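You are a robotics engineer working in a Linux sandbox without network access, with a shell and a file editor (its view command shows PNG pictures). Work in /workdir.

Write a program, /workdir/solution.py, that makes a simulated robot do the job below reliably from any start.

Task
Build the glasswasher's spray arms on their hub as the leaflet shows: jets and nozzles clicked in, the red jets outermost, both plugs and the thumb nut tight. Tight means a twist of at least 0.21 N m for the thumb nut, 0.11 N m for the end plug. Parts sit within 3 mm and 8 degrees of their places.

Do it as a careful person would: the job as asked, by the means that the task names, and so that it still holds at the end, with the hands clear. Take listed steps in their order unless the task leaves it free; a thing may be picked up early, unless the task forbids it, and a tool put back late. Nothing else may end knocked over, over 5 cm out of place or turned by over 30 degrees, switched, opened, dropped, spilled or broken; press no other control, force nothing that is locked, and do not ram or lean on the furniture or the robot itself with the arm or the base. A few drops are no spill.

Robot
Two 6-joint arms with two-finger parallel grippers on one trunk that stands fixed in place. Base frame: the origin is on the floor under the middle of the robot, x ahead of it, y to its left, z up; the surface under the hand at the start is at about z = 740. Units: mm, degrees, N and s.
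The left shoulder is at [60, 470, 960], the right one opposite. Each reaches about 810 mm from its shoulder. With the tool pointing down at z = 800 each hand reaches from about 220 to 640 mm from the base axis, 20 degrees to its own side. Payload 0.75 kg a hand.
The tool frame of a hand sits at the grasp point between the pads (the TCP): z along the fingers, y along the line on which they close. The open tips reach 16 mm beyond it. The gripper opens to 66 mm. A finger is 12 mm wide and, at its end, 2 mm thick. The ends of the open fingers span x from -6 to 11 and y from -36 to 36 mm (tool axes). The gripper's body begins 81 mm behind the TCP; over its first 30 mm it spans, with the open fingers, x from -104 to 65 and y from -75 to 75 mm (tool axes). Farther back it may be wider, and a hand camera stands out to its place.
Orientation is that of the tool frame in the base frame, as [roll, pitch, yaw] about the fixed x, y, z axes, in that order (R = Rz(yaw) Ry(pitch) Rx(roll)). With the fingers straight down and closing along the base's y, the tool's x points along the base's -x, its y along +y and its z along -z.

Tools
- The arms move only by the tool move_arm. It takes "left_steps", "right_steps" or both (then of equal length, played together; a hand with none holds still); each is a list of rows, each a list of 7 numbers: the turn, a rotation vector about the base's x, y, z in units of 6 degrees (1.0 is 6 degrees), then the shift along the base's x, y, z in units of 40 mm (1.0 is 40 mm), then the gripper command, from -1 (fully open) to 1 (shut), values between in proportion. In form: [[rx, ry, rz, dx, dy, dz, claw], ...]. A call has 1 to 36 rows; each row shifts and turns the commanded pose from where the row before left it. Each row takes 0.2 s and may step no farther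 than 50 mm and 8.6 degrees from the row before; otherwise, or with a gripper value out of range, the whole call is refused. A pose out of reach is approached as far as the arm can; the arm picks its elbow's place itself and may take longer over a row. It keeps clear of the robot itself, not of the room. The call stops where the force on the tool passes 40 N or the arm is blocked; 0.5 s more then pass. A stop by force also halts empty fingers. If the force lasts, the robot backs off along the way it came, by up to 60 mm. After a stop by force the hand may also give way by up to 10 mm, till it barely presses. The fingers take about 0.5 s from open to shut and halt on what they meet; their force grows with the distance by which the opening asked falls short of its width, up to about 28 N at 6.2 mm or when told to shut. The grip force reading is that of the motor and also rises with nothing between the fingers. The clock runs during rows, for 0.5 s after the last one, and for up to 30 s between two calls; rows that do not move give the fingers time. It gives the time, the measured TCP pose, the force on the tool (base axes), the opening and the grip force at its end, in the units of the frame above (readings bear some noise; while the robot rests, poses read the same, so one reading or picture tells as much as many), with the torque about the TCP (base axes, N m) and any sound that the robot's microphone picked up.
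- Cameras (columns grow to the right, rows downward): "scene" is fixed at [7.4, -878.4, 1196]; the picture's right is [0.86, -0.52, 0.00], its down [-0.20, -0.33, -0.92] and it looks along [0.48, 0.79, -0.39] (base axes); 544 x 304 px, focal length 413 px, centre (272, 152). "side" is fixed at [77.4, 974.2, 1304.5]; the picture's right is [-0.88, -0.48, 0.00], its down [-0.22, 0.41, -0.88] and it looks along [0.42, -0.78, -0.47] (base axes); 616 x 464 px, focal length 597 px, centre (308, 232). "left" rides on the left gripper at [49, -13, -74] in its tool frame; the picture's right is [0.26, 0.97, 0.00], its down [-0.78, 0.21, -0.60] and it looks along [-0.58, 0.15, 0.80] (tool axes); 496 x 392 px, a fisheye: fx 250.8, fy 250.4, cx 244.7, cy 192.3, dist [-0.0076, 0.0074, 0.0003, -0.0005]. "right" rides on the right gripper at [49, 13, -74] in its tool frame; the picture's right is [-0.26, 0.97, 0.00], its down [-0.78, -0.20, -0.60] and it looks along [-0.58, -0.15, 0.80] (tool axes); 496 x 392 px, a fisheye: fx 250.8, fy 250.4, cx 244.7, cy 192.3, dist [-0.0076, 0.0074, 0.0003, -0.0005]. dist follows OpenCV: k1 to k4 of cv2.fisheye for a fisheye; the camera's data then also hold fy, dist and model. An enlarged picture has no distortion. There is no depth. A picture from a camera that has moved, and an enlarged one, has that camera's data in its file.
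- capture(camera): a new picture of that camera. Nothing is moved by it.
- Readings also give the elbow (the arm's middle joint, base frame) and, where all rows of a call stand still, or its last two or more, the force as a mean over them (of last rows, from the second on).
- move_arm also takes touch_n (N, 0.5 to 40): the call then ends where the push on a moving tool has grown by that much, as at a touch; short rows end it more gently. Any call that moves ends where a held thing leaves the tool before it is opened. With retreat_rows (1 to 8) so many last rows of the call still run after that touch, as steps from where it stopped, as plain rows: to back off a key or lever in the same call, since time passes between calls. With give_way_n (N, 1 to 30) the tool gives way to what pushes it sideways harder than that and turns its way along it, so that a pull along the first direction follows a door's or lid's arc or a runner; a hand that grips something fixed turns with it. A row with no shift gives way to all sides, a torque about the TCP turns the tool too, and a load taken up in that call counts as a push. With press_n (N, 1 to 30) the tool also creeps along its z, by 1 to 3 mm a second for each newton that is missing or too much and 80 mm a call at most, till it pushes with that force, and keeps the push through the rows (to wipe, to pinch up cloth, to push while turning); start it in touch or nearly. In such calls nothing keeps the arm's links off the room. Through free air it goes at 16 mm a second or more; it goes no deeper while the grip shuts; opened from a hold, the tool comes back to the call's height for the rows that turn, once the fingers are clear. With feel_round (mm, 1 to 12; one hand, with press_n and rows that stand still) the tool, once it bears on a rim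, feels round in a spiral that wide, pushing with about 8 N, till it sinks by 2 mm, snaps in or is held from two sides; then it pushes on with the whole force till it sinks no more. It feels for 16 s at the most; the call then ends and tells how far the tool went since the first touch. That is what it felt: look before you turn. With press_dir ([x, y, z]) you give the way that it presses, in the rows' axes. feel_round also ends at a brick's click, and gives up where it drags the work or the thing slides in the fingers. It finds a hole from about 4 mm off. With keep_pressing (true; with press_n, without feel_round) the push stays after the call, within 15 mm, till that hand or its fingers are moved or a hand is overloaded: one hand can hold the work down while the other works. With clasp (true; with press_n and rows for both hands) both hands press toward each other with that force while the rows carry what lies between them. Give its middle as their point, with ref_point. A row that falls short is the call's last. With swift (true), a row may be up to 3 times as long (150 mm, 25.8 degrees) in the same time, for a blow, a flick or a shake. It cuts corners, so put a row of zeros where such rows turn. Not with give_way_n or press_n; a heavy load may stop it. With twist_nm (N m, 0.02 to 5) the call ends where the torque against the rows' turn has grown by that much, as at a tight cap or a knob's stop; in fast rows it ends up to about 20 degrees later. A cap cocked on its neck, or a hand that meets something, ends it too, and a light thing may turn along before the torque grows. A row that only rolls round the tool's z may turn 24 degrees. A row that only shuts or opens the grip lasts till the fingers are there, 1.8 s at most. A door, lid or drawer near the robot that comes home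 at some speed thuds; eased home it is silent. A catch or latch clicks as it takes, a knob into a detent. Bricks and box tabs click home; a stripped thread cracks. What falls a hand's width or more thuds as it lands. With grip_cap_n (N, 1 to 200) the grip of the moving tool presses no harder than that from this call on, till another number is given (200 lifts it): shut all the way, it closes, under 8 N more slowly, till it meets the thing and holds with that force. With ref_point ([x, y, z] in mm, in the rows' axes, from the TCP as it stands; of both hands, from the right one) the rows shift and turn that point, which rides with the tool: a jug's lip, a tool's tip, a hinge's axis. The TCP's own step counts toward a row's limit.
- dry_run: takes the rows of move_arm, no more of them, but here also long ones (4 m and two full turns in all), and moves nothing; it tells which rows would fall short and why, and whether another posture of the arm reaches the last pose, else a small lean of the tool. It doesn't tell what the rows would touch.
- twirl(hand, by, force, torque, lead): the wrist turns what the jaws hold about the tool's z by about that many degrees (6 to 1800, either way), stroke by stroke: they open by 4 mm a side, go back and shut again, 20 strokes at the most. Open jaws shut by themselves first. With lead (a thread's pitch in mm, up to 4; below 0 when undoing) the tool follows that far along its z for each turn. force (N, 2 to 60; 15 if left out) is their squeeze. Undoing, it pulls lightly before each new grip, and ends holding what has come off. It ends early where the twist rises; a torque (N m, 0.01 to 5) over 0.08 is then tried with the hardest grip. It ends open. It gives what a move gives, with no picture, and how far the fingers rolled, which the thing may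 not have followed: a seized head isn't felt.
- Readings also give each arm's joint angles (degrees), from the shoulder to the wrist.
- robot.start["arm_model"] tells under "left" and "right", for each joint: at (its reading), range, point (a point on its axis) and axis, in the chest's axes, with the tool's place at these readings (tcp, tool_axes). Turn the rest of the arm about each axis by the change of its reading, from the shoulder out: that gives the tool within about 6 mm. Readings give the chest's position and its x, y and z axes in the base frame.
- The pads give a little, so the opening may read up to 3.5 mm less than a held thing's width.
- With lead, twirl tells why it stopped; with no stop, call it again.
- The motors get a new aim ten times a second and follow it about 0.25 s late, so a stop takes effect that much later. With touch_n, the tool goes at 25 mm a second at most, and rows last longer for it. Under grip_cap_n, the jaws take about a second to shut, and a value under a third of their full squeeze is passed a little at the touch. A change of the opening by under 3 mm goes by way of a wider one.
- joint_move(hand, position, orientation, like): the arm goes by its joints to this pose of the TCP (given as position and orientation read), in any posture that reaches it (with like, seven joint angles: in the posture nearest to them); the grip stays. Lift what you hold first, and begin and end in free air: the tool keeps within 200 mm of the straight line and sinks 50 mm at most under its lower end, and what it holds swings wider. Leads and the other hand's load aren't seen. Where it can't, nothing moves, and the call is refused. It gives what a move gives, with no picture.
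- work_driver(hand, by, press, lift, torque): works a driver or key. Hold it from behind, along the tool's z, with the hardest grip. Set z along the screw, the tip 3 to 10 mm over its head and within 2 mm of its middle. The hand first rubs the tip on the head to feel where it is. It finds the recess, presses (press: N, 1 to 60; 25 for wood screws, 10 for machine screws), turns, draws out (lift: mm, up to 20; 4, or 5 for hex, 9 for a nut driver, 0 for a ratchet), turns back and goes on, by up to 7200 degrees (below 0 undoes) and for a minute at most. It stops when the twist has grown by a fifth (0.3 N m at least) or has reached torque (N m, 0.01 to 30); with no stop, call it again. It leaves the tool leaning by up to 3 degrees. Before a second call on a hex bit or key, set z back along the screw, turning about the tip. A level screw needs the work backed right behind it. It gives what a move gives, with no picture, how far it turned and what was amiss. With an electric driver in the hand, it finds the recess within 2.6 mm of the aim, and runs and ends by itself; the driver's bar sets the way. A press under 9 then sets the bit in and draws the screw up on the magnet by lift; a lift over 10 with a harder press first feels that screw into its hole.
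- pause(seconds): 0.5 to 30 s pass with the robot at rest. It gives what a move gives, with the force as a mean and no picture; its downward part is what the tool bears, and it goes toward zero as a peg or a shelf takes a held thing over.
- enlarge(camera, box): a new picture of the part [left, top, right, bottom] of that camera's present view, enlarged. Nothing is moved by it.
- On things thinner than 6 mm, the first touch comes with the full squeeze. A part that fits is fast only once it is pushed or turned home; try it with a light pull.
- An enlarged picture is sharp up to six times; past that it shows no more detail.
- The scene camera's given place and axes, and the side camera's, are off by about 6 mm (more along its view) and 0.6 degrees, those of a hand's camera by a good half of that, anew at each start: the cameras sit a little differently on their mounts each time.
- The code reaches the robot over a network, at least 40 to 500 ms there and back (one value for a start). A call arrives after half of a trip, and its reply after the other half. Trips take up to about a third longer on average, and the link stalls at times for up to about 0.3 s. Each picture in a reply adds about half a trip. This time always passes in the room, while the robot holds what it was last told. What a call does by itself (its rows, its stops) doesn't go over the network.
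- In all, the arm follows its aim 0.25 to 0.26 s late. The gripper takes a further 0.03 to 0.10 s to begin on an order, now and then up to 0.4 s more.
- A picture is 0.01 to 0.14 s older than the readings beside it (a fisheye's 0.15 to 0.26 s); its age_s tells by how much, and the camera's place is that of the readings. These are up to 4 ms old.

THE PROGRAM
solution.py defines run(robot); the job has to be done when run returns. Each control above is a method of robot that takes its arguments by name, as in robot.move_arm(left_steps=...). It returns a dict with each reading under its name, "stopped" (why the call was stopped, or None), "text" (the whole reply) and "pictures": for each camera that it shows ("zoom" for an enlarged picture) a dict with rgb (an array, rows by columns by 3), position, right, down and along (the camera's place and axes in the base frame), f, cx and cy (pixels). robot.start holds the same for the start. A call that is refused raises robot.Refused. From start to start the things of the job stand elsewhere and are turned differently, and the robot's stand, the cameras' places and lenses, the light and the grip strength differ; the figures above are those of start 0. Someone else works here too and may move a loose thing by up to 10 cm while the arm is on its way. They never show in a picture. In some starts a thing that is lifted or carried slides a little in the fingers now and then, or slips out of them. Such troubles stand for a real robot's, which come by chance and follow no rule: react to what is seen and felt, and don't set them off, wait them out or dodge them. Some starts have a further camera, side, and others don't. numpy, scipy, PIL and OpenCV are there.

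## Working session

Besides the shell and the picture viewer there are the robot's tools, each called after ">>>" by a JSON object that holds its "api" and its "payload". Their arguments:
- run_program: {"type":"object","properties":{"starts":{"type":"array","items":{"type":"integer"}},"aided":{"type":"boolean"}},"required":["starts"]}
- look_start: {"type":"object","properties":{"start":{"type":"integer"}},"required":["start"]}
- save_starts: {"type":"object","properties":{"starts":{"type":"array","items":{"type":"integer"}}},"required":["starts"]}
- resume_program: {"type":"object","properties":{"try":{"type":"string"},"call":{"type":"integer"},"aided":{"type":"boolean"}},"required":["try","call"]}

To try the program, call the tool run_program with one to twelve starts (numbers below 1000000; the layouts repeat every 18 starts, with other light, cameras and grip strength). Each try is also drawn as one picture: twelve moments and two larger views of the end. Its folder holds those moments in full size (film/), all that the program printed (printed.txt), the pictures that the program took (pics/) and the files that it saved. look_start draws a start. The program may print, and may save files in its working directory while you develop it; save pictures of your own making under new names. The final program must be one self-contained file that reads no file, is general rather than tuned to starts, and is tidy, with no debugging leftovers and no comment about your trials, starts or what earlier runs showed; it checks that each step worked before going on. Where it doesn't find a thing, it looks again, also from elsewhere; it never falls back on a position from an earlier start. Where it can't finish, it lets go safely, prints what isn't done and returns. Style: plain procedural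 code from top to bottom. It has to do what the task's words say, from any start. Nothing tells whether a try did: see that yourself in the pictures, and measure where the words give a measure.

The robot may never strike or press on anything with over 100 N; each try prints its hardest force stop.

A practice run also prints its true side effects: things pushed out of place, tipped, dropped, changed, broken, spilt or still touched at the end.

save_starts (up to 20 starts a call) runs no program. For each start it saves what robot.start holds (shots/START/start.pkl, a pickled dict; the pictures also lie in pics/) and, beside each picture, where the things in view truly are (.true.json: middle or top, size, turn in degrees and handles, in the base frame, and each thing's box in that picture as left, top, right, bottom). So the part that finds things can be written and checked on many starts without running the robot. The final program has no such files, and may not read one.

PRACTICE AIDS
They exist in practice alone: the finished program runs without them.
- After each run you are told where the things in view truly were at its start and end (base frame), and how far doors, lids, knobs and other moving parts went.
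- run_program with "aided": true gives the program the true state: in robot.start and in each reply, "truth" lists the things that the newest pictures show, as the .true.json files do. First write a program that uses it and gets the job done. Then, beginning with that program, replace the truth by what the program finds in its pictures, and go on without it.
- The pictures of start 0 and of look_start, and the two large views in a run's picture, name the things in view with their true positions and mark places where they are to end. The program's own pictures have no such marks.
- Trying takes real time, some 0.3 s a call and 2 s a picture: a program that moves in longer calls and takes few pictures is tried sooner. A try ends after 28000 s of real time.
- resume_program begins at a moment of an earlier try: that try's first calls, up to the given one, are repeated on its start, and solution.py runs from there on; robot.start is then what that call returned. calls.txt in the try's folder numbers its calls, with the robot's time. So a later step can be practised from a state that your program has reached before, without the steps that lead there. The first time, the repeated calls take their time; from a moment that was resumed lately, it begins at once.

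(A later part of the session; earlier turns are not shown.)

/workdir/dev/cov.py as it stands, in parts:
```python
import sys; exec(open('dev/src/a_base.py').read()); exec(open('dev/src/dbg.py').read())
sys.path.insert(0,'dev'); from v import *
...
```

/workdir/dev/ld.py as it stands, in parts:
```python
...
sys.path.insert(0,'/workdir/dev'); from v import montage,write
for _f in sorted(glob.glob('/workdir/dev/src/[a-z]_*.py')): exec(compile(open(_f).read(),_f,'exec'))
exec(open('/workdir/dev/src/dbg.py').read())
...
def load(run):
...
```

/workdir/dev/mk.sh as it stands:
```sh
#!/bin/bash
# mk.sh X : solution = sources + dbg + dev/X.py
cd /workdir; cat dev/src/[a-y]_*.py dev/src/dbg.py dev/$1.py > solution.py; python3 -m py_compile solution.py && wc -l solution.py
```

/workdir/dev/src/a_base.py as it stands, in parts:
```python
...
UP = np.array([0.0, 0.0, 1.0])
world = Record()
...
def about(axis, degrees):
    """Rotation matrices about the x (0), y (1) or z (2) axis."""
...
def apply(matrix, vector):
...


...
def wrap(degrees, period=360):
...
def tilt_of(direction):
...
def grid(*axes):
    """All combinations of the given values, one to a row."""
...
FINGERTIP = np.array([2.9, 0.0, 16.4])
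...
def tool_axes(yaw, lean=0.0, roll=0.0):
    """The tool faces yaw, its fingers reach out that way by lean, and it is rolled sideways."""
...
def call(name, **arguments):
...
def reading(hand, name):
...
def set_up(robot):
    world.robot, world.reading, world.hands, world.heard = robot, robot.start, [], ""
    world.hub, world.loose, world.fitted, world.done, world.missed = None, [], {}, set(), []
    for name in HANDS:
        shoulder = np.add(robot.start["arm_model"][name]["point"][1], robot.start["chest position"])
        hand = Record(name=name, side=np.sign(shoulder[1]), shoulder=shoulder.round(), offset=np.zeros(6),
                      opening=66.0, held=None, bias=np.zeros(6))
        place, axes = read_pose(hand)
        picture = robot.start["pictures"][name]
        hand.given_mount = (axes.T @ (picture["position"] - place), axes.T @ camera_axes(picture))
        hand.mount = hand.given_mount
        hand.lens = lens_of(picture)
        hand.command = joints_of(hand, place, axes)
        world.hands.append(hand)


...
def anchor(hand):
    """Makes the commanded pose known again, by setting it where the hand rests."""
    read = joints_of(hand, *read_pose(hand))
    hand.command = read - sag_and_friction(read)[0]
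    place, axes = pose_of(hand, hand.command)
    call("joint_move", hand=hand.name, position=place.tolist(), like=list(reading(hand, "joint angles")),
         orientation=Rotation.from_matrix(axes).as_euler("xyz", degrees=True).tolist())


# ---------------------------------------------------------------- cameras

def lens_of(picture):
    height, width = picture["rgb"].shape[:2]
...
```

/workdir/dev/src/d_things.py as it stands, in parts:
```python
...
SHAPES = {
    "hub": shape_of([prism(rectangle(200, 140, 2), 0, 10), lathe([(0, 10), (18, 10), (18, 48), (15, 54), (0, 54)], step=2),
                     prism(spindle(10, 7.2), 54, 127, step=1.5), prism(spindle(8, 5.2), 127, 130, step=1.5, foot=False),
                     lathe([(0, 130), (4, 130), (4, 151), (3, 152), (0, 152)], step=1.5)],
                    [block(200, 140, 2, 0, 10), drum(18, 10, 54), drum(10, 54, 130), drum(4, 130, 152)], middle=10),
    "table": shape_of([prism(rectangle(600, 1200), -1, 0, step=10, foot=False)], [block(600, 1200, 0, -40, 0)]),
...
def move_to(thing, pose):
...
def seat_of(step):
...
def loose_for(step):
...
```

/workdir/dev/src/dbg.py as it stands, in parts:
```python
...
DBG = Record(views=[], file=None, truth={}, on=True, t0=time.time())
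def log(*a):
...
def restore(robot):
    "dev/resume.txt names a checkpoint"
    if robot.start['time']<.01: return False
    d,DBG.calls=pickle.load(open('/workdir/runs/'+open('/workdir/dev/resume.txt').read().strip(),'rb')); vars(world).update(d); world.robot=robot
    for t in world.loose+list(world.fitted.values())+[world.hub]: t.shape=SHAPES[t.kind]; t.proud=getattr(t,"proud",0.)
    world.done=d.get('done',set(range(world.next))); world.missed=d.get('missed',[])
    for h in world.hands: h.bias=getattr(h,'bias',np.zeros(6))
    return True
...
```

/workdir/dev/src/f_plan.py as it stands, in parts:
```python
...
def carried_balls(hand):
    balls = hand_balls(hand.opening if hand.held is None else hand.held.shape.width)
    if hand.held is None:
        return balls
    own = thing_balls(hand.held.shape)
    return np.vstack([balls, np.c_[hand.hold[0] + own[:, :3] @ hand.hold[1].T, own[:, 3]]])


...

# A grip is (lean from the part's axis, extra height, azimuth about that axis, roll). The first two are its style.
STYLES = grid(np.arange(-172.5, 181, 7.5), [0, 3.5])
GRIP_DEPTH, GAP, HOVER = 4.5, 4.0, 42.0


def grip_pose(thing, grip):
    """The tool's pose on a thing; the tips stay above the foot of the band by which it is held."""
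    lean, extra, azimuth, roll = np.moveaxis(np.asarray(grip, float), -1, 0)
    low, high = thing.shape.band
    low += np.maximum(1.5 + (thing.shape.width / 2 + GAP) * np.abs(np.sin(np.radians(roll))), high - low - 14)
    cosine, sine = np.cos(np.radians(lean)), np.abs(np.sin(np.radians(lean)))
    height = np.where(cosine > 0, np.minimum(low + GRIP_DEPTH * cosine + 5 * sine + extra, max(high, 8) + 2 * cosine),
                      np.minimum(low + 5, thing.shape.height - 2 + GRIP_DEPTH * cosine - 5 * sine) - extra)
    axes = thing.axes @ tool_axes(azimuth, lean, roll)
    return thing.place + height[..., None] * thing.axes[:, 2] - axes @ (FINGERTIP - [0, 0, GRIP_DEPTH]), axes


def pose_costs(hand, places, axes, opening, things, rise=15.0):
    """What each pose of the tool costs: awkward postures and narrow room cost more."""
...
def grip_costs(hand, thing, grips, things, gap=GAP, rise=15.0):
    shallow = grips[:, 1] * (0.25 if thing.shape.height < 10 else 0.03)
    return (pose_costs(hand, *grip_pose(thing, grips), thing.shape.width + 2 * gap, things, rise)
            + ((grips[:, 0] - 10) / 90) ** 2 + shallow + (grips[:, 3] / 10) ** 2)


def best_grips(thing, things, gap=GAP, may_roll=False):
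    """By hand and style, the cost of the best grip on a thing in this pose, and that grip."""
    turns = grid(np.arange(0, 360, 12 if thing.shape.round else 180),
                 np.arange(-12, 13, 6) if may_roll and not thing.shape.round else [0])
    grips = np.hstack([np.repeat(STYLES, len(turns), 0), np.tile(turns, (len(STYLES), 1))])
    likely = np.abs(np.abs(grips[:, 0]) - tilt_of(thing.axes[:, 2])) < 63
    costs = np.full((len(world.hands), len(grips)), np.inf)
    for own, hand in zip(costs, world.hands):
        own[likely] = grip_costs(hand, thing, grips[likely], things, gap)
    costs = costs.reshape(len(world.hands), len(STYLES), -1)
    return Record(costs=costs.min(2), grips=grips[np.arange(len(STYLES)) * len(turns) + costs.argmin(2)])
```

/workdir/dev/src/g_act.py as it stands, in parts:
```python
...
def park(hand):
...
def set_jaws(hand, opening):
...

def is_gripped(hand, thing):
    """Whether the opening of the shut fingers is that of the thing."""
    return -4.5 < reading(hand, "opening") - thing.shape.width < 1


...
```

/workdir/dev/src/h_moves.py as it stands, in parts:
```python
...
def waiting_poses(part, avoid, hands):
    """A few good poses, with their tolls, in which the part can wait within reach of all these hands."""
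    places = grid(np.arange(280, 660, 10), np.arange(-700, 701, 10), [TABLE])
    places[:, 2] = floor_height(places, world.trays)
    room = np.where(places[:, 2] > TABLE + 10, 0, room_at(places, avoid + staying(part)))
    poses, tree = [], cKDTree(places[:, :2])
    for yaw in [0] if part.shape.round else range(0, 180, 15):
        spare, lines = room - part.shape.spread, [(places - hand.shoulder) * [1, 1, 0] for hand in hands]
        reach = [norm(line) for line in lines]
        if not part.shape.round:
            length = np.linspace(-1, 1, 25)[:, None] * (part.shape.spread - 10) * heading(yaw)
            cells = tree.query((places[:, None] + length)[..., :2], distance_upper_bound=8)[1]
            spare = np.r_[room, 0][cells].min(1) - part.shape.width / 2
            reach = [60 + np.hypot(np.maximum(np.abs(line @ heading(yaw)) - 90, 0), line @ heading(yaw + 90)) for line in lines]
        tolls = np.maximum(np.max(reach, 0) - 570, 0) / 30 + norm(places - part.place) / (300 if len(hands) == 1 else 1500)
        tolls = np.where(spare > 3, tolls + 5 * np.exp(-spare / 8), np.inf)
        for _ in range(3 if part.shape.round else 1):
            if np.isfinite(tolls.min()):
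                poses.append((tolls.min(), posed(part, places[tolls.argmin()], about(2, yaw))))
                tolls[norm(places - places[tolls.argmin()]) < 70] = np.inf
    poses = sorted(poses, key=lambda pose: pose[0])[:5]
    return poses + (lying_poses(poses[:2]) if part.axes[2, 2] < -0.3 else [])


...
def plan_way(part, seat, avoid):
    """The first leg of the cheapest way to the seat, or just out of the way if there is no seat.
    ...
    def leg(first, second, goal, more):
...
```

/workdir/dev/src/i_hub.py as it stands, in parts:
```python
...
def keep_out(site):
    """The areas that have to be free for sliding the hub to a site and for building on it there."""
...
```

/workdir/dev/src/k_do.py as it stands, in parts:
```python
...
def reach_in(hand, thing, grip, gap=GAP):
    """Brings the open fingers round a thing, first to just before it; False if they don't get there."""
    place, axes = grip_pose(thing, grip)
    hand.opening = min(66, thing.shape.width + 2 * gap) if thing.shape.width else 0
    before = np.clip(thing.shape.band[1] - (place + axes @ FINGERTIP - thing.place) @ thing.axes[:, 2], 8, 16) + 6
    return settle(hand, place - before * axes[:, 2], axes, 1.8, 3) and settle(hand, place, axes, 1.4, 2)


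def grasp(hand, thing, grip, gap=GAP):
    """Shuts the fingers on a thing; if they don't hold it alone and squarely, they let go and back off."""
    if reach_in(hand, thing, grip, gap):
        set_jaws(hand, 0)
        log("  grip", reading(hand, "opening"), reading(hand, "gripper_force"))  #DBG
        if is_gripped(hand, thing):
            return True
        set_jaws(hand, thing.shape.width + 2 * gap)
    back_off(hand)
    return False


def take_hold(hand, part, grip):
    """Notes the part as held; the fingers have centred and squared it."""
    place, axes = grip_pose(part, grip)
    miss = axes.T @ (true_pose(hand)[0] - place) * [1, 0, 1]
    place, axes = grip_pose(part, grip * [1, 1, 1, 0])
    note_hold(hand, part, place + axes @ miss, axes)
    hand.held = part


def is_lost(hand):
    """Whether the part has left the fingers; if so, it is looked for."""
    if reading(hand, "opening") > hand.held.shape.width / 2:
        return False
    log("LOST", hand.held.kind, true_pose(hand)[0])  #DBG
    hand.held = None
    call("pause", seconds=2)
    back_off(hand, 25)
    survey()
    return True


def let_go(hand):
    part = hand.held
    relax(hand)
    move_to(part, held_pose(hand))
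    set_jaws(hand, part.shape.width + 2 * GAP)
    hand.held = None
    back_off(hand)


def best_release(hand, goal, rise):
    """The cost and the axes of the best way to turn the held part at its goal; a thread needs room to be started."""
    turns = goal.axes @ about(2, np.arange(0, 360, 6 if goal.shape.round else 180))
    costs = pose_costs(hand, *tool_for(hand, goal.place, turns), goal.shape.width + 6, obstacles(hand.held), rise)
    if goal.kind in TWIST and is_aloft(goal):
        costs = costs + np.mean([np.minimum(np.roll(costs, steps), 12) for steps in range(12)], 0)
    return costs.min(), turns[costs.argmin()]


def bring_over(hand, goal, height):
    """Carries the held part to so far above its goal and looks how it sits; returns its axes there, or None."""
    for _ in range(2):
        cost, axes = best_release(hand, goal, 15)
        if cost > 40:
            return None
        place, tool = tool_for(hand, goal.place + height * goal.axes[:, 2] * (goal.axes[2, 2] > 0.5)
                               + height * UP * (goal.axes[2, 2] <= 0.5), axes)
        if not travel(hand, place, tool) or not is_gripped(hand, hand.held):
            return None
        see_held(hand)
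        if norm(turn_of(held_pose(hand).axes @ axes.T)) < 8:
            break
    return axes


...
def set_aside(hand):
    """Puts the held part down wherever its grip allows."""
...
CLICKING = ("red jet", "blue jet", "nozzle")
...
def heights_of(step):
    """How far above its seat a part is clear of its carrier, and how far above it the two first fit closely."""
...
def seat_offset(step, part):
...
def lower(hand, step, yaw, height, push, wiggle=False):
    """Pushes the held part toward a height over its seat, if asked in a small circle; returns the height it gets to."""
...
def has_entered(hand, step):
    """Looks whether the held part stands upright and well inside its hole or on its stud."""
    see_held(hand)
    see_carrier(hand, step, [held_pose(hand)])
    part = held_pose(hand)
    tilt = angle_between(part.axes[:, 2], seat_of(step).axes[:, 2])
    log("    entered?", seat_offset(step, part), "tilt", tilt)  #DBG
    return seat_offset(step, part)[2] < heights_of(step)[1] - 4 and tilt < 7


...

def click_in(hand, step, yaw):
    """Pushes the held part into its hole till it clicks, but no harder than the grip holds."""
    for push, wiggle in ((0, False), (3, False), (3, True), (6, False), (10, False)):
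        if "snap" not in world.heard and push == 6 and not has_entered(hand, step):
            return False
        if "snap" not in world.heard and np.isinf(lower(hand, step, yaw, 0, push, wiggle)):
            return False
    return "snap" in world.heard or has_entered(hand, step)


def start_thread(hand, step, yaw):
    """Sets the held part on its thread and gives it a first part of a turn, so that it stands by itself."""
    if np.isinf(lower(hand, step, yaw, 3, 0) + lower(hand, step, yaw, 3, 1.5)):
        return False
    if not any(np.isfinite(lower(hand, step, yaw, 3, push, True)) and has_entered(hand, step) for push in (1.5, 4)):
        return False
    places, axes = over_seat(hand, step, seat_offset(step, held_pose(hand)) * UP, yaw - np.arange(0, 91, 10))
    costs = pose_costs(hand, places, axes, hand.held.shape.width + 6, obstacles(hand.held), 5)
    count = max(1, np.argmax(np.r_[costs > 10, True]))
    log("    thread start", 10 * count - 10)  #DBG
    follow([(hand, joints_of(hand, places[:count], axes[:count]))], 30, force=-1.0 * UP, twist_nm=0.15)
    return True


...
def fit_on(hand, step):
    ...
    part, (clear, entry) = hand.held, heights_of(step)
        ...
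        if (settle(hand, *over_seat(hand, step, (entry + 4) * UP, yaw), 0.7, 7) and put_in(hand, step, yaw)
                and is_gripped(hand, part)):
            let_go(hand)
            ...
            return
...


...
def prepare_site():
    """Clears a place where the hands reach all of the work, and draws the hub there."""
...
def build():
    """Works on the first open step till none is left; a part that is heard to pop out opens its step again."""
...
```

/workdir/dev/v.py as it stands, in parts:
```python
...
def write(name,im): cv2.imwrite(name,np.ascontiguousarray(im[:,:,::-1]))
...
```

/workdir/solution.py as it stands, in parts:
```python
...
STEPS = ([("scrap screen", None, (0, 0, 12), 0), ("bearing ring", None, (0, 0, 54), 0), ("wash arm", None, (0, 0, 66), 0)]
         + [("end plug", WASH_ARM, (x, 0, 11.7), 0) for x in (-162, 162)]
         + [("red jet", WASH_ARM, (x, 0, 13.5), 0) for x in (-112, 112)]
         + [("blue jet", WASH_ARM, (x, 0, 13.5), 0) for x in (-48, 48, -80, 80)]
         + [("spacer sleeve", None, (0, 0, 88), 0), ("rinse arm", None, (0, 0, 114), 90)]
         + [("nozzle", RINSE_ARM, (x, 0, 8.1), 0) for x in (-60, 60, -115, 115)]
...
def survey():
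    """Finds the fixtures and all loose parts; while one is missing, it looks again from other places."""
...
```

View /workdir/dev/o.png

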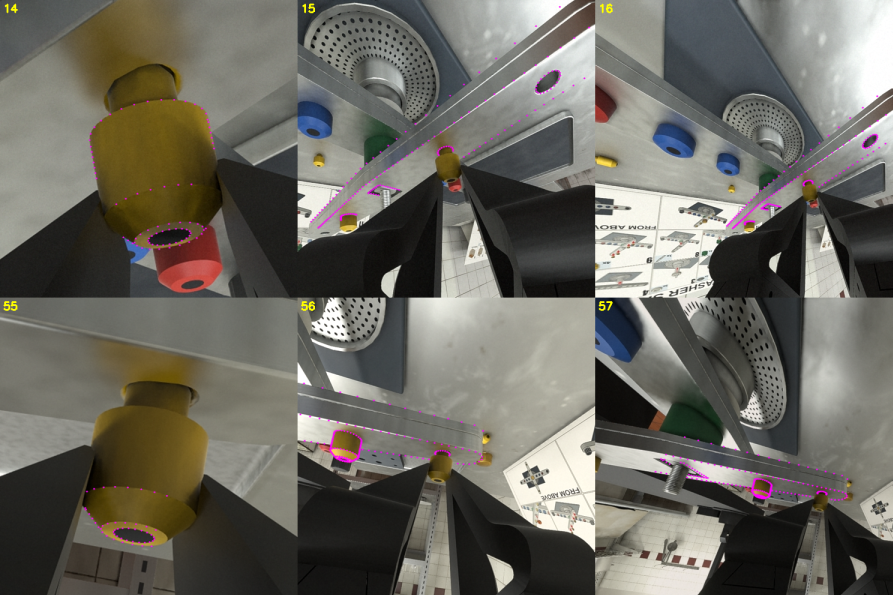

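```bash
cd /workdir; awk '$1>1566 && $1<1830' runs/026_start12/log.txt | grep -v "glide\|capture" | cut -c1-170 | head -70
```

```text
1566.3   carrier v 200 [444.5 128.1 855.7] d [-0.2 -0.8  0.3] [-0.1 -2.8  1. ] sup 0.8 354
1566.3   seated? 15 v 202 [-0.4 -0.3  0.7] tilt 1.34 sup 0.89
1566.3 CHECKPOINT 15 call 1110
1566.3 LEG 16 nozzle [626. -56. 740.] right [37.5  3.5 36.   0. ]  to [330.7 143.2 865.9] cost 2.56
1576.9   inspect nozzle v 203 [632.3 -61.5 745.6] d [ 6.3 -5.5  5.6] tilt 90.43 sup 0.77 0.83
1576.9 SURVEY
1642.4 outline table 0.84 [562. 146. 740.]
1642.4 outline mat tray 0.82 [512. 464. 740.]
1642.4 outline steel tray 0.75 [ 464. -184.  742.]
1642.4 outline rack 0.79 [ 400. -184.  741.]
1642.4 outline hub 0.49 [444. 128. 741.]
1642.4 spots thumb nut [8.2 3.3] [array([ 658., -128.]), array([624., -54.])]
1642.4 spots thrust washer [8.4 3.2] [array([508., 670.]), array([394., 746.])]
1642.4 spots nozzle [6.  2.6] [array([626., -56.]), array([624., -68.])]
1642.4 LEG 16 nozzle [626. -56. 740.] right [37.5  3.5 36.   0. ]  to [330.7 143.2 865.9] cost 2.52
1657.1   inspect nozzle v 226 [632.1 -61.4 745.6] d [ 6.1 -5.4  5.6] tilt 90.39 sup 0.77 0.82
1657.1 SURVEY
1722.8 outline table 0.85 [562. 146. 740.]
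1722.8 outline mat tray 0.82 [512. 464. 740.]
1722.8 outline steel tray 0.75 [ 464. -184.  742.]
1722.8 outline rack 0.79 [ 400. -184.  741.]
1722.8 outline hub 0.49 [444. 128. 741.]
1722.8 spots thumb nut [8.2 3.3] [array([ 658., -128.]), array([624., -54.])]
1722.8 spots thrust washer [8.4 3.2] [array([510., 672.]), array([394., 748.])]
1722.8 spots nozzle [6.  2.7] [array([628., -56.]), array([626., -68.])]
1722.8 LEG 16 nozzle [628. -56. 740.] right [37.5  3.5 36.   0. ]  to [330.7 143.2 865.9] cost 2.63
1738.3   inspect nozzle v 249 [632.1 -61.5 745.8] d [ 4.1 -5.5  5.8] tilt 90.4 sup 0.78 0.82
1738.3 SURVEY
1803.4 outline table 0.84 [562. 146. 740.]
1803.4 outline mat tray 0.83 [512. 464. 740.]
1803.4 outline steel tray 0.75 [ 464. -184.  742.]
1803.4 outline rack 0.79 [ 400. -184.  741.]
1803.4 outline hub 0.5 [444. 128. 741.]
1803.4 spots thumb nut [8.2 3.2] [array([ 658., -128.]), array([624., -54.])]
1803.4 spots thrust washer [8.4 3.2] [array([510., 672.]), array([ 662., -466.])]
1803.4 spots nozzle [5.9 2.6] [array([626., -56.]), array([624., -68.])]
1803.4 LEG 16 nozzle [626. -56. 740.] right [37.5  3.5 36.   0. ]  to [330.7 143.2 865.9] cost 2.56
1820.0   inspect nozzle v 272 [632.  -61.5 745.7] d [ 6.  -5.5  5.7] tilt 90.36 sup 0.77 0.82
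1820.0 SURVEY
```

```bash
cd /workdir; python3 - <<'E'
import re
def sub(f,a,b,n=1):
    s=open('dev/src/'+f).read(); assert s.count(a)>=1,(f,a); 
    if n: assert s.count(a)==n,(f,a,s.count(a))
    open('dev/src/'+f,'w').write(s.replace(a,b))
sub('f_plan.py','''# A grip is (lean from the part's axis, extra height, azimuth about that axis, roll). The first two are its style.
STYLES = grid(np.arange(-172.5, 181, 7.5), [0, 3.5])
''','''# A grip is (lean from the part's axis, extra height, azimuth about that axis, roll). Its style is what stays the same
# when the part is carried; a roll of 90 degrees holds a lying part by its ends.
STYLES = np.vstack([grid(np.arange(-172.5, 181, 7.5), [0, 3.5], [0], [0]), grid([0], [0, 1.5], [0], [-90, 90])])
''')
sub('f_plan.py','''def grip_pose(thing, grip):''','''def is_endwise(grip):
    return np.abs(np.asarray(grip)[..., 3]) > 45


def grip_width(thing, grip):
    return thing.shape.height if is_endwise(grip) else thing.shape.width


def grip_pose(thing, grip):''')
sub('f_plan.py','''    axes = thing.axes @ tool_axes(azimuth, lean, roll)
    return thing.place + height[..., None] * thing.axes[:, 2] - axes @ (FINGERTIP - [0, 0, GRIP_DEPTH]), axes
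''','''    height, depth = np.where(is_endwise(grip), thing.shape.middle, height), GRIP_DEPTH - extra * is_endwise(grip)
    axes = thing.axes @ tool_axes(azimuth, lean, roll)
    return thing.place + height[..., None] * thing.axes[:, 2] - apply(axes, FINGERTIP - depth[..., None] * UP), axes
''')
sub('f_plan.py','''    return (pose_costs(hand, *grip_pose(thing, grips), thing.shape.width + 2 * gap, things, rise)
            + ((grips[:, 0] - 10) / 90) ** 2 + shallow + (grips[:, 3] / 10) ** 2)''','''    return (pose_costs(hand, *grip_pose(thing, grips), grip_width(thing, grips[0]) + 2 * gap, things, rise)
            + ((grips[:, 0] - 10) / 90) ** 2 + shallow + (wrap(grips[:, 3], 90) / 10) ** 2 + is_endwise(grips))''')
sub('f_plan.py','''    turns = grid(np.arange(0, 360, 12 if thing.shape.round else 180),
                 np.arange(-12, 13, 6) if may_roll and not thing.shape.round else [0])
    grips = np.hstack([np.repeat(STYLES, len(turns), 0), np.tile(turns, (len(STYLES), 1))])
    likely = np.abs(np.abs(grips[:, 0]) - tilt_of(thing.axes[:, 2])) < 63
    costs = np.full((len(world.hands), len(grips)), np.inf)
    for own, hand in zip(costs, world.hands):
        own[likely] = grip_costs(hand, thing, grips[likely], things, gap)
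''','''    may_roll = may_roll and (not thing.shape.round or abs(thing.axes[2, 2]) < 0.5)
    turns = grid([0], [0], np.arange(0, 360, 12 if thing.shape.round else 180), np.arange(-12, 13, 6) if may_roll else [0])
    grips = (STYLES[:, None] + turns).reshape(-1, 4)
    likely = tilt_of(-grip_pose(thing, grips)[1][..., 2]) < 63
    costs = np.full((len(world.hands), len(grips)), np.inf)
    for own, hand in zip(costs, world.hands):
        for group in filter(np.any, (likely & is_endwise(grips), likely & ~is_endwise(grips))):
            own[group] = grip_costs(hand, thing, grips[group], things, gap)
''')
sub('f_plan.py','hand.opening if hand.held is None else hand.held.shape.width','hand.opening if hand.held is None else hand.span')
sub('g_act.py','''def is_gripped(hand, thing):
    """Whether the opening of the shut fingers is that of the thing."""
    return -4.5 < reading(hand, "opening") - thing.shape.width < 1''','''def is_gripped(hand):
    """Whether the opening of the shut fingers is that of the thing they reached for."""
    return -4.5 < reading(hand, "opening") - hand.span < 1''')
sub('h_moves.py','if part.axes[2, 2] < -0.3 else []','if part.axes[2, 2] < 0.5 else []')
sub('a_base.py','opening=66.0, held=None, bias=np.zeros(6))','opening=66.0, span=0.0, held=None, bias=np.zeros(6))')
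sub('a_base.py','''    call("joint_move", hand=hand.name, position=place.tolist(), like=list(reading(hand, "joint angles")),
         orientation=Rotation.from_matrix(axes).as_euler("xyz", degrees=True).tolist())
''','''    try:
        call("joint_move", hand=hand.name, position=place.tolist(), like=list(reading(hand, "joint angles")),
             orientation=Rotation.from_matrix(axes).as_euler("xyz", degrees=True).tolist())
    except world.robot.Refused:
        log("ANCHOR REFUSED", traceback.format_exc()[-300:])  #DBG
        hand.command = read
''')
f='k_do.py'
sub(f,'''    hand.opening = min(66, thing.shape.width + 2 * gap) if thing.shape.width else 0
''','''    hand.span = grip_width(thing, grip)
    hand.opening = min(66, hand.span + 2 * gap) if hand.span else 0
''')
sub(f,'is_gripped(hand, thing)','is_gripped(hand)',0)
sub(f,'is_gripped(hand, part)','is_gripped(hand)',0)
sub(f,'is_gripped(hand, hand.held)','is_gripped(hand)',0)
sub(f,'set_jaws(hand, thing.shape.width + 2 * gap)','set_jaws(hand, hand.span + 2 * gap)')
sub(f,'grip_pose(part, grip * [1, 1, 1, 0])','grip_pose(part, np.r_[grip[:3], 90 * round(grip[3] / 90)])')
sub(f,'> hand.held.shape.width / 2','> hand.span / 2')
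sub(f,'set_jaws(hand, part.shape.width + 2 * GAP)','set_jaws(hand, hand.span + 2 * GAP)')
sub(f,'goal.shape.width + 6,','hand.span + 6,')
sub(f,'hand.held.shape.width + 6,','hand.span + 6,')
sub(f,'''    return seat_offset(step, part)[2] < heights_of(step)[1] - 4 and tilt < 7
''','''    depth, most_tilt = (1.8, 10) if part.kind in CLICKING else (4, 7)
    return seat_offset(step, part)[2] < heights_of(step)[1] - depth and tilt < most_tilt
''')
s=open('dev/src/'+f).read(); a=s.index('def click_in'); b=s.index('def start_thread')
s=s[:a]+'''def click_in(hand, step, yaw):
    """Pushes the held part into its hole till it clicks; the arm tilts under the push, so it is measured anew."""
    for push, wiggle in ((0, False), (3, False), (3, True), (6, False), (8, False), (11, False)):
        if push > 3 and not has_entered(hand, step) or np.isinf(lower(hand, step, yaw, 0, push, wiggle)):
            return False
        if "snap" in world.heard:
            return True
    return has_entered(hand, step)


'''+s[b:]
open('dev/src/'+f,'w').write(s)
sub('dbg.py',"h.bias=getattr(h,'bias',np.zeros(6))","h.bias=getattr(h,'bias',np.zeros(6)); h.span=getattr(h,'span',0.)")
E
cat > dev/final.py <<'E'


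def stand_down(hand):
    """Sets down what the hand still holds and takes the hand clear of the work."""
    try:
        if hand.held:
            set_aside(hand)
        park(hand)
    except (RuntimeError, world.robot.Refused) as trouble:
        print(f"The {hand.name} hand could not be cleared: {trouble}")


def run(robot):
    set_up(robot)
    try:
        for hand in world.hands:
            anchor(hand)
        survey()
        prepare_site()
        build()
    except (RuntimeError, robot.Refused) as trouble:
        print(f"Stopped: {trouble}")
    for hand in world.hands if world.hub else ():
        stand_down(hand)
    left_over = [kind for step, (kind, *_) in enumerate(STEPS) if step not in world.done]
    print("Not done: " + ", ".join(left_over) if left_over else "The spray arms are built.")
E
cat > dev/mkfinal.sh <<'E'
#!/bin/bash
# the clean, self-contained program
cd /workdir; cat dev/src/[a-y]_*.py dev/final.py | grep -v '#DBG' > solution.py; python3 -m py_compile solution.py && wc -l solution.py
E
chmod +x dev/mkfinal.sh; cat dev/t_plan.py; cat dev/ld.py | head -40
```

```text
exec(open('dev/ld.py').read())
L=log
def nm(leg): return (f"{leg.hand.name[0]}{'S' if leg.slides else ''}{leg.grip[0]:.0f}{'+' if leg.grip[1] else ''}{'r' if leg.grip[3] else ''}" if hasattr(leg,'hand') else '')+f":{leg.cost:.0f}"
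for s in map(int,sys.argv[1].split(',')):
    load(f'sv{s}'); cached_survey(s); t0=time.time(); log=lambda *a:0; site=choose_site(); o=f'{s} {world.hub.place[:2].round()} {bearing(world.hub.axes[:,0]):.0f} -> {site[:2].round()} c{site_costs(site[None])[0]:.1f} '; av=keep_out(site)
    for k in range(10):
        I=in_the_way(av)
        if not I: break
        leg=min((plan_way(part,None,av) for part in I),key=lambda l:l.cost); o+=f'{leg.part.kind[:4] if hasattr(leg,"part") else [p.kind for p in I]}/{nm(leg)} '
        if not np.isfinite(leg.cost): break
        move_to(leg.part,leg.goal)
    while norm(site-world.hub.place)>5:
        b=plan_hub_slide(site); o+=f'| {nm(b)} '
        if not np.isfinite(b.cost): break
        world.hub.place=b.goal.place
    world.hub.place=site; av=keep_out(site); o+='\n    '
    for step in range(len(STEPS)):
      for k in range(6):
        seat=seat_of(step)
        leg,part=min(((plan_way(p,seat,av),p) for p in world.loose if p.kind==seat.kind),key=lambda a:a[0].cost)
        if leg.cost>4.5 or k or leg.goal is not seat: o+=('' if k else f' [{step}]')+nm(leg)
        if not np.isfinite(leg.cost) or leg.goal is seat: break
        move_to(leg.part,leg.goal); o+='>'
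      world.loose=[t for t in world.loose if t is not part]; world.fitted[step]=seat
    print(o,'t%.0f'%(time.time()-t0),flush=True)
# offline loader: exec sources, load a run
import sys,glob,os
sys.path.insert(0,'/workdir/dev'); from v import montage,write
for _f in sorted(glob.glob('/workdir/dev/src/[a-z]_*.py')): exec(compile(open(_f).read(),_f,'exec'))
exec(open('/workdir/dev/src/dbg.py').read())
def log(*a): print(*[round(float(x),2) if isinstance(x,(float,np.floating)) else x for x in a])
def load(run):
    D=pickle.load(open(f'/workdir/runs/{run}/log.pkl','rb'))
    world.hands=[Record(**h,opening=66.,held=None,bias=np.zeros(6)) for h in D['hands']]; world.reading={}
    V=[]
    for d in D['views']:
        v=Record(**d); v.hand=[h for h in world.hands if h.name==d['hand']][0]; v.rgb=cv2.imdecode(np.frombuffer(v.png,np.uint8),1); V.append(v)
    DBG.extra=D.get('extra')
    return V
def show(V,cols=4,name='o',scale=1):
    M=montage([getattr(v,'im',v.rgb) for v in V],cols,names=[v.number for v in V])
    write(f'/workdir/dev/{name}.png',cv2.resize(M,None,fx=scale,fy=scale,interpolation=cv2.INTER_AREA))
def draw(view,things,others=(),col=(255,0,255),scale=1):
    im=getattr(view,'im',view.rgb).copy()
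    for t in things:
        p,u,n=visible_edges(t,view,[t]+list(others))
        for a in u: cv2.circle(im,tuple(np.round(a*16).astype(int)),14,col,-1,cv2.LINE_AA,4)
    view.im=im
def old(run,cal):
    "pictures of the early experiments as views"
    load(cal); set_calibration(np.load(f'/workdir/runs/{cal}/cal.npy'),[]); V=[]
    for i,e in enumerate(pickle.load(open(f'/workdir/runs/{run}/log.pkl','rb'))['log']):
        p=e['pic']; h=min(world.hands,key=lambda h:norm(p['position']-e['read'][h.name+'_position']))
        axes=camera_axes(p)@h.given_mount[1].T
        v=Record(hand=h,rgb=p['rgb'],lens=lens_of(p),opening=e['read'][h.name+'_opening'],joints=joints_of(h,p['position']-axes@h.given_mount[0],axes),number=i,name=e['name'],truth=e['truth'],pic=p,read=e['read'])
        locate_view(v); V.append(v)
    return V
def survey_of(s):
    V=load(f'sv{s}'); set_calibration(np.load(f'/workdir/runs/sv{s}/cal.npy'),V); return V
def shape_fit(make,x0,views,sd,reaches=(14,10,7,5,4,3,2.5,2),others=lambda x:[]):
    "make(x)->list of things; GN on all parameters with nearest-sample correspondences"
    from scipy.spatial import cKDTree
    x=np.array(x0,float); sd=np.array(sd,float)
    for v in views: prepare(v)
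    for reach in reaches:
```

```bash
cd /workdir; cat > dev/t_ly.py <<'E'
exec(open('dev/ld.py').read())
def nm(leg): return (f"{leg.hand.name[0]}{'S' if leg.slides else ''}{leg.grip}" if hasattr(leg,'hand') else '')+f":{leg.cost:.0f}"
load('sv12'); d,_=pickle.load(open('runs/026_start12/cp_15.pkl','rb')); vars(world).update(d)
for t in world.loose+list(world.fitted.values())+[world.hub]: t.shape=SHAPES[t.kind]
part=loose_for(16)[0]
for yaw in range(0,360,30):
    A=about(2,yaw)@about(1,90); part.axes=A; part.place=np.array([626,-56,747.])-10.5*A[:,2]; t0=time.time(); o=f'{yaw} '
    for k in range(4):
        seat=seat_of(16); leg=plan_way(part,seat,keep_out(world.hub.place)); o+=nm(leg)
        if leg.goal is None or leg.goal is seat: break
        move_to(leg.part,leg.goal); o+=f' >{leg.goal.place.round()} t{tilt_of(leg.goal.axes[:,2]):.0f} '
    print(o,round(time.time()-t0,1))
E
python3 dev/t_ly.py; dev/mk.sh y1; (python3 dev/t_plan.py 0,1,2,3,4,5,6,7,8,9,10,11,12,13,14,15,16,17 > dev/plan.txt 2>&1 &)
```

```text
0 r[-120.     3.5  192.    12. ]:79 >[330. -31. 747.] t90 l[-60.    3.5 180.    6. ]:6 10.5
30 r[127.5   0.    0.  -12. ]:19 >[330. -31. 747.] t90 l[-60.    3.5 180.    6. ]:6 11.1
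60 r[127.5   3.5   0.    6. ]:18 >[330. -31. 747.] t90 l[-60.    3.5 180.    6. ]:6 13.1
90 r[  0.    1.5 228.   96. ]:36 >[337. -27. 747.] t90 l[-45.    3.5 180.    0. ]:5 12.2
120 r[  0.    1.5 228.   78. ]:18 >[337. -27. 747.] t90 l[-45.    3.5 180.    0. ]:5 10.5
150 r[  0.    1.5 228.   90. ]:14 >[337. -27. 747.] t90 l[-45.    3.5 180.    0. ]:5 11.8
180 r[-37.5   3.5 192.   12. ]:16 4.8
210 r[45.  0. 12. -6.]:14 6.0
240 r[-52.5   0.  180.    0. ]:8 4.4
270 r[-67.5   0.  204.   -6. ]:34 >[310.  61. 747.] t90 r[52.5  3.5  0.   0. ]:5 4.4
300 r[   0.     1.5  132.  -102. ]:17 >[330.  -9. 747.] t90 r[52.5  3.5  0.   0. ]:4 4.2
330 r[  0.    1.5 132.  -90. ]:13 >[330.  -9. 747.] t90 r[52.5  3.5  0.   0. ]:4 3.8
2198 solution.py
```

>>> {"api": "resume_program", "payload": {"try": "022_start12", "call": 602}}

```text
start 12: the program ran to its end; ended at 1729 s after 472 calls; force stops 0; side effects: none; picture: runs/027_start12/film.png
truly, at the start (base frame, mm): spray arm hub middle [495.0, 150.0, 816.0], turned -90.0 degrees; scrap screen middle [555.0, -220.0, 757.0], turned -90.0 degrees; bearing ring middle [671.0, 549.0, 754.0], turned -163.0 degrees; wash arm middle [498.0, 399.0, 759.0], turned -6.0 degrees; spacer sleeve middle [456.0, 293.0, 753.0], turned 136.0 degrees; rinse arm middle [505.0, 474.0, 756.0], turned -96.0 degrees; thrust washer middle [502.0, 682.0, 744.0], turned -59.0 degrees; thumb nut middle [660.0, -119.0, 750.0], turned -28.0 degrees; wash jet middle [313.0, -176.0, 755.0], turned -15.0 degrees; wash jet middle [540.0, -13.0, 751.0], turned 132.0 degrees; wash jet middle [287.0, 50.0, 751.0], turned 149.0 degrees; wash jet middle [393.0, 45.0, 751.0], turned 126.0 degrees; drive jet middle [348.0, 74.0, 751.0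], turned -33.0 degrees; drive jet middle [333.0, 22.0, 751.0], turned -48.0 degrees; end plug middle [578.0, -344.0, 752.0], turned -8.0 degrees; end plug middle [440.0, -361.0, 756.0], turned -136.0 degrees
truly, at the end (base frame, mm): spray arm hub middle [439.0, 132.0, 816.0], turned -97.0 degrees; scrap screen middle [439.0, 133.0, 766.0], turned -104.0 degrees; wash arm middle [439.0, 132.0, 818.0], turned -98.0 degrees; spacer sleeve middle [439.0, 132.0, 842.0], turned -96.0 degrees; rinse arm middle [439.0, 133.0, 863.0], turned -97.0 degrees; thrust washer middle [439.0, 132.0, 875.0], turned -120.0 degrees; thumb nut middle [439.0, 132.0, 889.0], turned -3.0 degrees; wash jet middle [427.0, 53.0, 831.0], turned 45.0 degrees; wash jet middle [451.0, 212.0, 831.0], turned 158.0 degrees; wash jet middle [432.0, 85.0, 831.0], turned 135.0 degrees; wash jet middle [446.0, 180.0, 831.0], turned 112.0 degrees; drive jet middle [456.0, 243.0, 831.0], turned -25.0 degrees; drive jet middle [423.0, 22.0, 831.0], turned -43.0 degrees; end plug middle [463.0, 293.0, 835.0], turned -108.0 degrees; end plug middle [415.0, -28.0, 835.0], turned -94.0 degrees; rinse nozzle middle [380.0, 140.0, 873.0], turned -109.0 degrees
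ALL DONE
```

```bash
cd /workdir; grep -v "glide\|capture\|outline\|spots" runs/027_start12/log.txt | cut -c1-170 | awk '/LEG 16/{f=1} f' | head -120; cat dev/plan.txt
```

```text
1296.6 LEG 16 nozzle [626. -56. 740.] right [37.5  3.5 36.   0. ]  to [331.1 142.5 861.5] cost 2.56
1307.3   inspect nozzle v 108 [632.2 -61.4 745.7] d [ 6.2 -5.4  5.7] tilt 90.52 sup 0.77 0.83
1307.3 LEG None nozzle [632.2 -61.4 745.7] right [135.    3.5  72.   12. ]  to [330.  -30.6 747. ] cost 28.69
1316.4   inspect nozzle v 109 [631.7 -62.  745.8] d [-0.5 -0.7  0.1] tilt 90.47 sup 0.6 0.77
1324.1   grip 12.7 29.1
1329.5   held v 110 [-2.1  0.2  0.7] [-0.6  1.9 -0.6] sup 0.51
1337.8   inspect nozzle v 111 [330.1 -30.2 746.2] d [ 0.3 -0.1 -0.7] tilt 89.32 sup 0.71 0.82
1337.8 LEG 16 nozzle [330.1 -30.2 746.2] left [-52.5   0.  240.    0. ]  to [331.1 142.5 861.5] cost 5.59
1349.0 route tight [ 40.   40.   40.   40.   40.   40.   40.   40.   40.   40.   40.   40.   40.   40.   40.   40.   40.   40.   40.   40.   40.   40.   40.   40.   40.  
  40.   40.   40.   32.4  21.9   9.   -3.4 -13.1 -16.5]
1355.0   inspect nozzle v 112 [331.3 -31.1 748. ] d [ 1.2 -0.9  1.9] tilt 90.4 sup 0.85 0.81
1361.4   grip 12.5 29.2
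1362.9 route tight [ 2.3  3.9  7.4 14.8 25.2 37.  40.  40.  40.  40.  40.  40.  40.  40.  40.  40.  40.  40.  40.  40.  40.  40.  40.  40.  40.  40.  40.  40.  40.  40.  
 40.  40.  40.  40.  40.  40.  40.  40.  40.  40.  27.8 12. ]
1369.7   held v 113 [ 0.6  1.2 -0.5] [-0.   0.5 -0. ] sup 0.91
1369.7   carrier v 114 [444.1 128.3 854. ] d [-1.1  0.6  0.4] [-0.2  0.2 -0.3] sup 0.87 32
1375.1     at 0 0  [-0.8  0.3  1.1]  [-0.1  0.5  3.4]
1376.0     at 0 3  [-0.8 -0.   0.6]  [0.4 0.7 2.6]
1379.1     at 0 3 wiggle [-0.8 -0.4 -1.8]  [ 4.3 -2.3  1.6]
1379.1   held v 116 [ 0.4  0.1 -0.1] [-0.2  2.9 -0.2] sup 0.95
1379.1   carrier v 117 [446.5 127.7 852. ] d [ 2.4 -0.6 -2. ] [-0.4 -1.7 -0.3] sup 0.79 34
1379.1     entered? [1.5 0.1 4.2] tilt 4.37
1382.3     at 0 6  [ 1.3  0.2 -1.2]  [ 2.3 -3.   6. ]
1382.3   held v 119 [ 0.4  0.2 -0.2] [-0.1  0.1 -0.1] sup 0.95
1382.3   carrier v 120 [447.2 127.5 851. ] d [ 0.7 -0.2 -1. ] [-0.1 -0.9 -0. ] sup 0.88 34
1382.3     entered? [ 2.1 -0.   2.2] tilt 1.05
1384.5        move_arm  {'heard': 'snap'}
1384.5     at 0 8  [ 2.3  0.1 -1.4] snap [ 0.6 -1.2  7.2]
1388.9   carrier v 122 [444.1 127.8 853.5] d [-3.1  0.3  2.5] [ 0.4  1.8 -0.2] sup 0.81 80
1388.9   seated? 16 v 124 [ 0.2  0.1 -0.1] tilt 1.54 sup 0.43
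1388.9 CHECKPOINT 16 call 919
1388.9 LEG 17 thrust washer [508. 670. 740.] left [ 7.5  0.  24.   0. ]  to [445.2 128.1 871. ] cost 0.99
1394.9   inspect thrust washer v 125 [512.8 678.  739.5] d [ 4.8  8.  -0.5] tilt 1.46 sup 0.8 0.94
1401.5   grip 28.6 29.2
1403.0 route tight [14.7 29.2 40.  40.  40.  40.  40.  40.  40.  40.  40.  40.  40.  40.  40.  40.  40.  40.  40.  40.  40.  40.  40.  40.  40.  40.  40.  40.  40.  40.  
1408.0   held v 126 [ 0.4  0.7 -0.4] [-0.1  3.1  0. ] sup 0.76
1408.0   carrier v 127 [444.8 127.7 740.9] d [ 0.  -0.6 -0.1] [0. 0. 0.] sup 0.77 267
1414.2     at 13 0  [-0.8 -0.8 12.8]  [-0.8  0.2  1. ]
1415.7     at 0 0  [-0.3 -0.6  0.9]  [ 1.1 -0.2  1.4]
1419.9   carrier v 129 [444.8 127.6 741. ] d [ 0.  -0.   0.1] [-0.1 -0.1 -0. ] sup 0.87 295
1419.9   seated? 17 v 131 [-0.5 -0.2 -0.7] tilt 0.2 sup 0.79
1419.9 CHECKPOINT 17 call 942
1419.9 LEG 18 thumb nut [ 658. -128.  740.] right [37.5  0.  24.   0. ]  to [445.1 127.6 879. ] cost 2.96
1430.1   inspect thumb nut v 132 [ 662.2 -125.   739.3] d [ 4.2  3.  -0.7] tilt 3.97 sup 0.69 0.89
1436.8   grip 31.2 29.4
1442.3   held v 133 [-1.2  0.4  4.2] [-0.5  1.3  0.4] sup 0.46
1442.3   carrier v 134 [445.1 129.4 741.2] d [0.3 1.7 0.1] [-0.1 -0.1 -0.1] sup 0.75 192
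1451.1     at 3 0  [ 1.  -0.2  4.4]  [ 6.7  8.8 -0.3]
1452.0     at 3 1.5  [ 1.1 -0.2  4.4]  [7.1 6.9 1.4]
1454.9     at 3 1.5 wiggle [ 1.  -0.2  4.3]  [-4.3 -7.3  0.2]
1454.9   held v 136 [-0.3 -0.1 -2.1] [ 0.8 -3.6 -0.5] sup 0.45
1454.9   carrier v 137 [443.7 129.5 740.5] d [-1.4  0.2 -0.6] [ 0.  0. -0.] sup 0.98 56
1454.9     entered? [ 0.  -1.2  6.7] tilt 3.36
1454.9     thread start 0
1461.5   carrier v 139 [444.  130.1 740.6] d [0.3 0.5 0.1] [-0. -0. -0.] sup 0.83 89
1461.5   seated? 18 v 141 [-0.9 -1.1  6.7] tilt 2.96 sup 0.5
1461.5   strokes 1.81 left [   0.    0.   30.    0.    0.    0. -120.    0.]
1472.9   carrier v 142 [444.2 129.  740.8] d [ 0.2 -1.   0.2] [0.1 0.  0.1] sup 0.96 137
1472.9   seated? 18 v 144 [-0.6 -0.   8.8] tilt 0.47 sup 0.6
1485.7   stroke False False 0.03 -149.97 30.5 [-1.2 -3.9 19.5] [ 5.3 -4.2  0.7]
1501.3   stroke False False 0.07 -150.07 31.0 [-2.1 -6.  20.9] [ 3.7 -4.8 -0.5]
1516.8   stroke False False 0.02 -150.47 30.4 [-2.2 -5.8 19.8] [ 5.9 -6.1  0. ]
1531.9   stroke False False 0.04 -150.77 30.4 [-2.4 -5.9 19.4] [ 6.8 -7.6  0.3]
1547.2   stroke False False 0.05 -150.07 31.0 [-1.7 -5.2 20.6] [ 5.8 -5.4 -0.2]
1562.8   stroke False False 0.1 -150.27 31.0 [-1.8 -5.3 20.4] [ 3.4 -4.5  0.1]
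1578.0   stroke False False 0.04 -150.07 30.8 [-2.4 -5.9 20.4] [ 3.5 -4.9  0. ]
1593.1   stroke False False 0.07 -150.37 30.8 [-2.5 -6.  20.4] [ 5.6 -6.5 -0.2]
1608.7   stroke False False 0.06 -150.07 31.0 [-2.  -5.7 20.2] [ 3.9 -4.4  0.3]
1623.8   stroke False False 0.08 -149.97 30.8 [-1.9 -5.1 20.6] [ 3.3 -4.1 -0.2]
1639.0   stroke False False 0.08 -150.27 30.8 [-2.1 -5.9 20.4] [ 3.1 -4.4  0.2]
1654.1   stroke False False 0.04 -150.27 31.0 [-2.5 -6.  20.5] [ 5.2 -4.  -0.3]
1669.1   stroke False False 0.03 -150.47 30.8 [-2.3 -5.6 20.2] [ 5.1 -6.   0. ]
1684.3   stroke False False 0.06 -150.17 30.8 [-2.  -4.9 20.4] [ 6.9 -5.8  0.1]
1699.7        move_arm stopped in row 18 (left hand): the torque grew by the amount asked; the commanded pose is now the measured one {'stopped in row 18 (left hand)': 't
1700.6   stroke True False -0.02 -110.27 31.0 [ 0.6 -3.3 19.7] [ 0.5 -0.9 -0.8]
1710.5     twist 0.27 [-1.2 -0.4  1.3]
1712.0     twist 0.27 [ 2.9 -4.7  8.5]
1713.5     twist 0.27 [ 0.7 -2.4  3.3]
1715.0     twist 0.13 [-2.3 -0.2  1. ]
1716.5     twist 0.37 [-0.7 -1.6  0.5]
1718.0     twist 0.4 [-1.8 -1.   1.2]
1718.0   stroke False True 0.4 -29.32 30.7 [ 3.3 -1.2 24. ] [-1.8 -1.   1.2]
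1723.6   carrier v 145 [444.5 128.5 740.5] d [ 0.3 -0.6 -0.3] [ 0.  0. -0.] sup 0.98 136
1723.6   seated? 18 v 147 [-0.1  0.1  1.5] tilt 0.66 sup 0.65
1723.6 CHECKPOINT 18 call 1073
1729.2 ALL DONE
1729.2 cpu 44.82 wall 1376.7
0 [501. 116.] 77 -> [410. 130.] c1.4 thru/l0:1 | lS45:2 
     [4]r8:4>l15:0 [6]r22:5>l15+:1 [10]r22:5>l8+:0 t4
1 [546.  -1.] 89 -> [400.  60.] c1.5 red /r8:0 spac/l15:1 thru/l0:1 | lS45:3 
     [4]r22:7>l22:1 t6
2 [ 558. -206.] 8 -> [ 400. -230.] c1.4 nozz/r8:0 | rS45:2 
     [2]r8:0>l22:7>r15r:1 [11]l15:4>r15:0 [12]l22+:6>r8:1 [17]l8:4>r8:1 t23
3 [451.  24.] 96 -> [420.  60.] c1.1 red /r8:0 | lS45:2 
     [18]l52:6 t3
4 [501.  57.] 88 -> [400. 100.] c1.3 blue/r8:0 nozz/l8:0 thru/l0:0 blue/l8:1 red /l15:1 | lS45:2 
     [2]l8:0>lS38:6>l15:1 [4]r0:5>l15:0 [6]r0:5>l15+:1 [10]r15:4>l15+:0 t16
5 [438. 168.] 92 -> [450. 110.] c1.4 red /l8:0 blue/l22:1 | lS45:2 
     [2]l30:2>l15:0>lS30:6>l15r:2 [6]l45+:5 [8]r15:4>l15+:0 [10]r8:4>l8+:0 [15]r0:5>l15+:1 t19
6 [560. 150.] 157 -> [430. 190.] c7.0 | lS45:2 
     [0]r8:1>r15:1>r8:1>r15:5>l30:1 [3]r8:4>l15:0 [4]r52+:7 [6]r0:4>l15+:1 [8]r8:4>l15+:0 [9]r15:4>l15+:0 [10]r8:4>l15+:1 [15]r15:5>l15+:1 [18]r52+:7 t11
7 [571.  48.] 107 -> [400. 100.] c1.5 nozz/r15:0 blue/l8:1 thru/l0:1 spac/l8:1 | lS45:3 
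     [6]r45+:5 [15]r0:4>l8+:1 t7
8 [503. 171.] 85 -> [360. 170.] c1.5 thum/l8:1 | lS45:3 
     [2]l38:3>r38:2>lS38:5>l15:1 [4]r45:9>l15:1 [6]r0:5>l22+:1 [10]r8:5>l22+:1 t10
9 [579.  85.] 178 -> [390. 150.] c2.3 nozz/l8:0 nozz/l8:1 end /l8:1 end /l8:0 rins/l0+:1 | lS45:3 
     [5]r0:4>l15+:1 [9]r8:4>l15+:0 [15]r0:4>l15+:1 t16
10 [572. 139.] 130 -> [410. 250.] c1.5 nozz/l8:0 thru/l8:0 spac/l0:1 bear/l15+:1 | lS45:3 
     [0]l8:1>r8:1>r15:1>r15:5>l30:1 [4]r15:4>l8:0 [5]r0:4>l15+:0 [6]r0:4>l8+:1 [8]r15:4>l15+:1 [9]r15:4>l15+:0 [10]r45:7>l15+:1 [14]r0:4>l15+:0 [15]r8:4>l15+:0 [17]r8:4>l8:1 t15
11 [569.  53.] 56 -> [410. 110.] c1.5 spac/l0:0 end /r8:0 wash/l8:2 | lS45:3 
     [4]r0:5>l15:1 [6]r0:6>l15+:1 [10]r45:9>l15+:1 t25
12 [500. 145.] 89 -> [390. 150.] c1.5 red /l8:0 blue/l15:0 red /l0:1 | lS45:3 
     [4]r8:5>l8:0 t9
13 [553. 145.] 54 -> [450. 140.] c1.7 blue/l0:1 red /l0:1 nozz/r15:1 | lS45:3 
     [4]r0:6>l15:1 [6]r8:6>l0+:2 [10]r30:8>l30+:3 t7
14 [536.  19.] 4 -> [ 390. -170.] c1.9 blue/r15:0 nozz/r0:0 end /r0:0 blue/r15:0 blue/r8:1 | rS45:4 
     [2]l8:1>l15:7>r8r:2 [10]r45+:6 t17
15 [451. -50.] 18 -> [390.  90.] c1.9 spac/l0:1 bear/l15+:1 | lS45:3 
     [4]r15:4>l8:0 t3
16 [ 475. -293.] 62 -> [ 475. -293.] c0.6 red /r0:1 
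     [11]l0:4>r15:0 [12]l22+:7>r30+r:2 [17]l15:5>r8:1 t17
17 [ 560. -185.] 109 -> [ 500. -220.] c1.2 blue/r8:0 | rS45:2 
     [2]l22:7>r22r:2 [11]l8:3>r8:0 [12]l22+:5>r0:0 [17]l8:5>r15:1 t41
```

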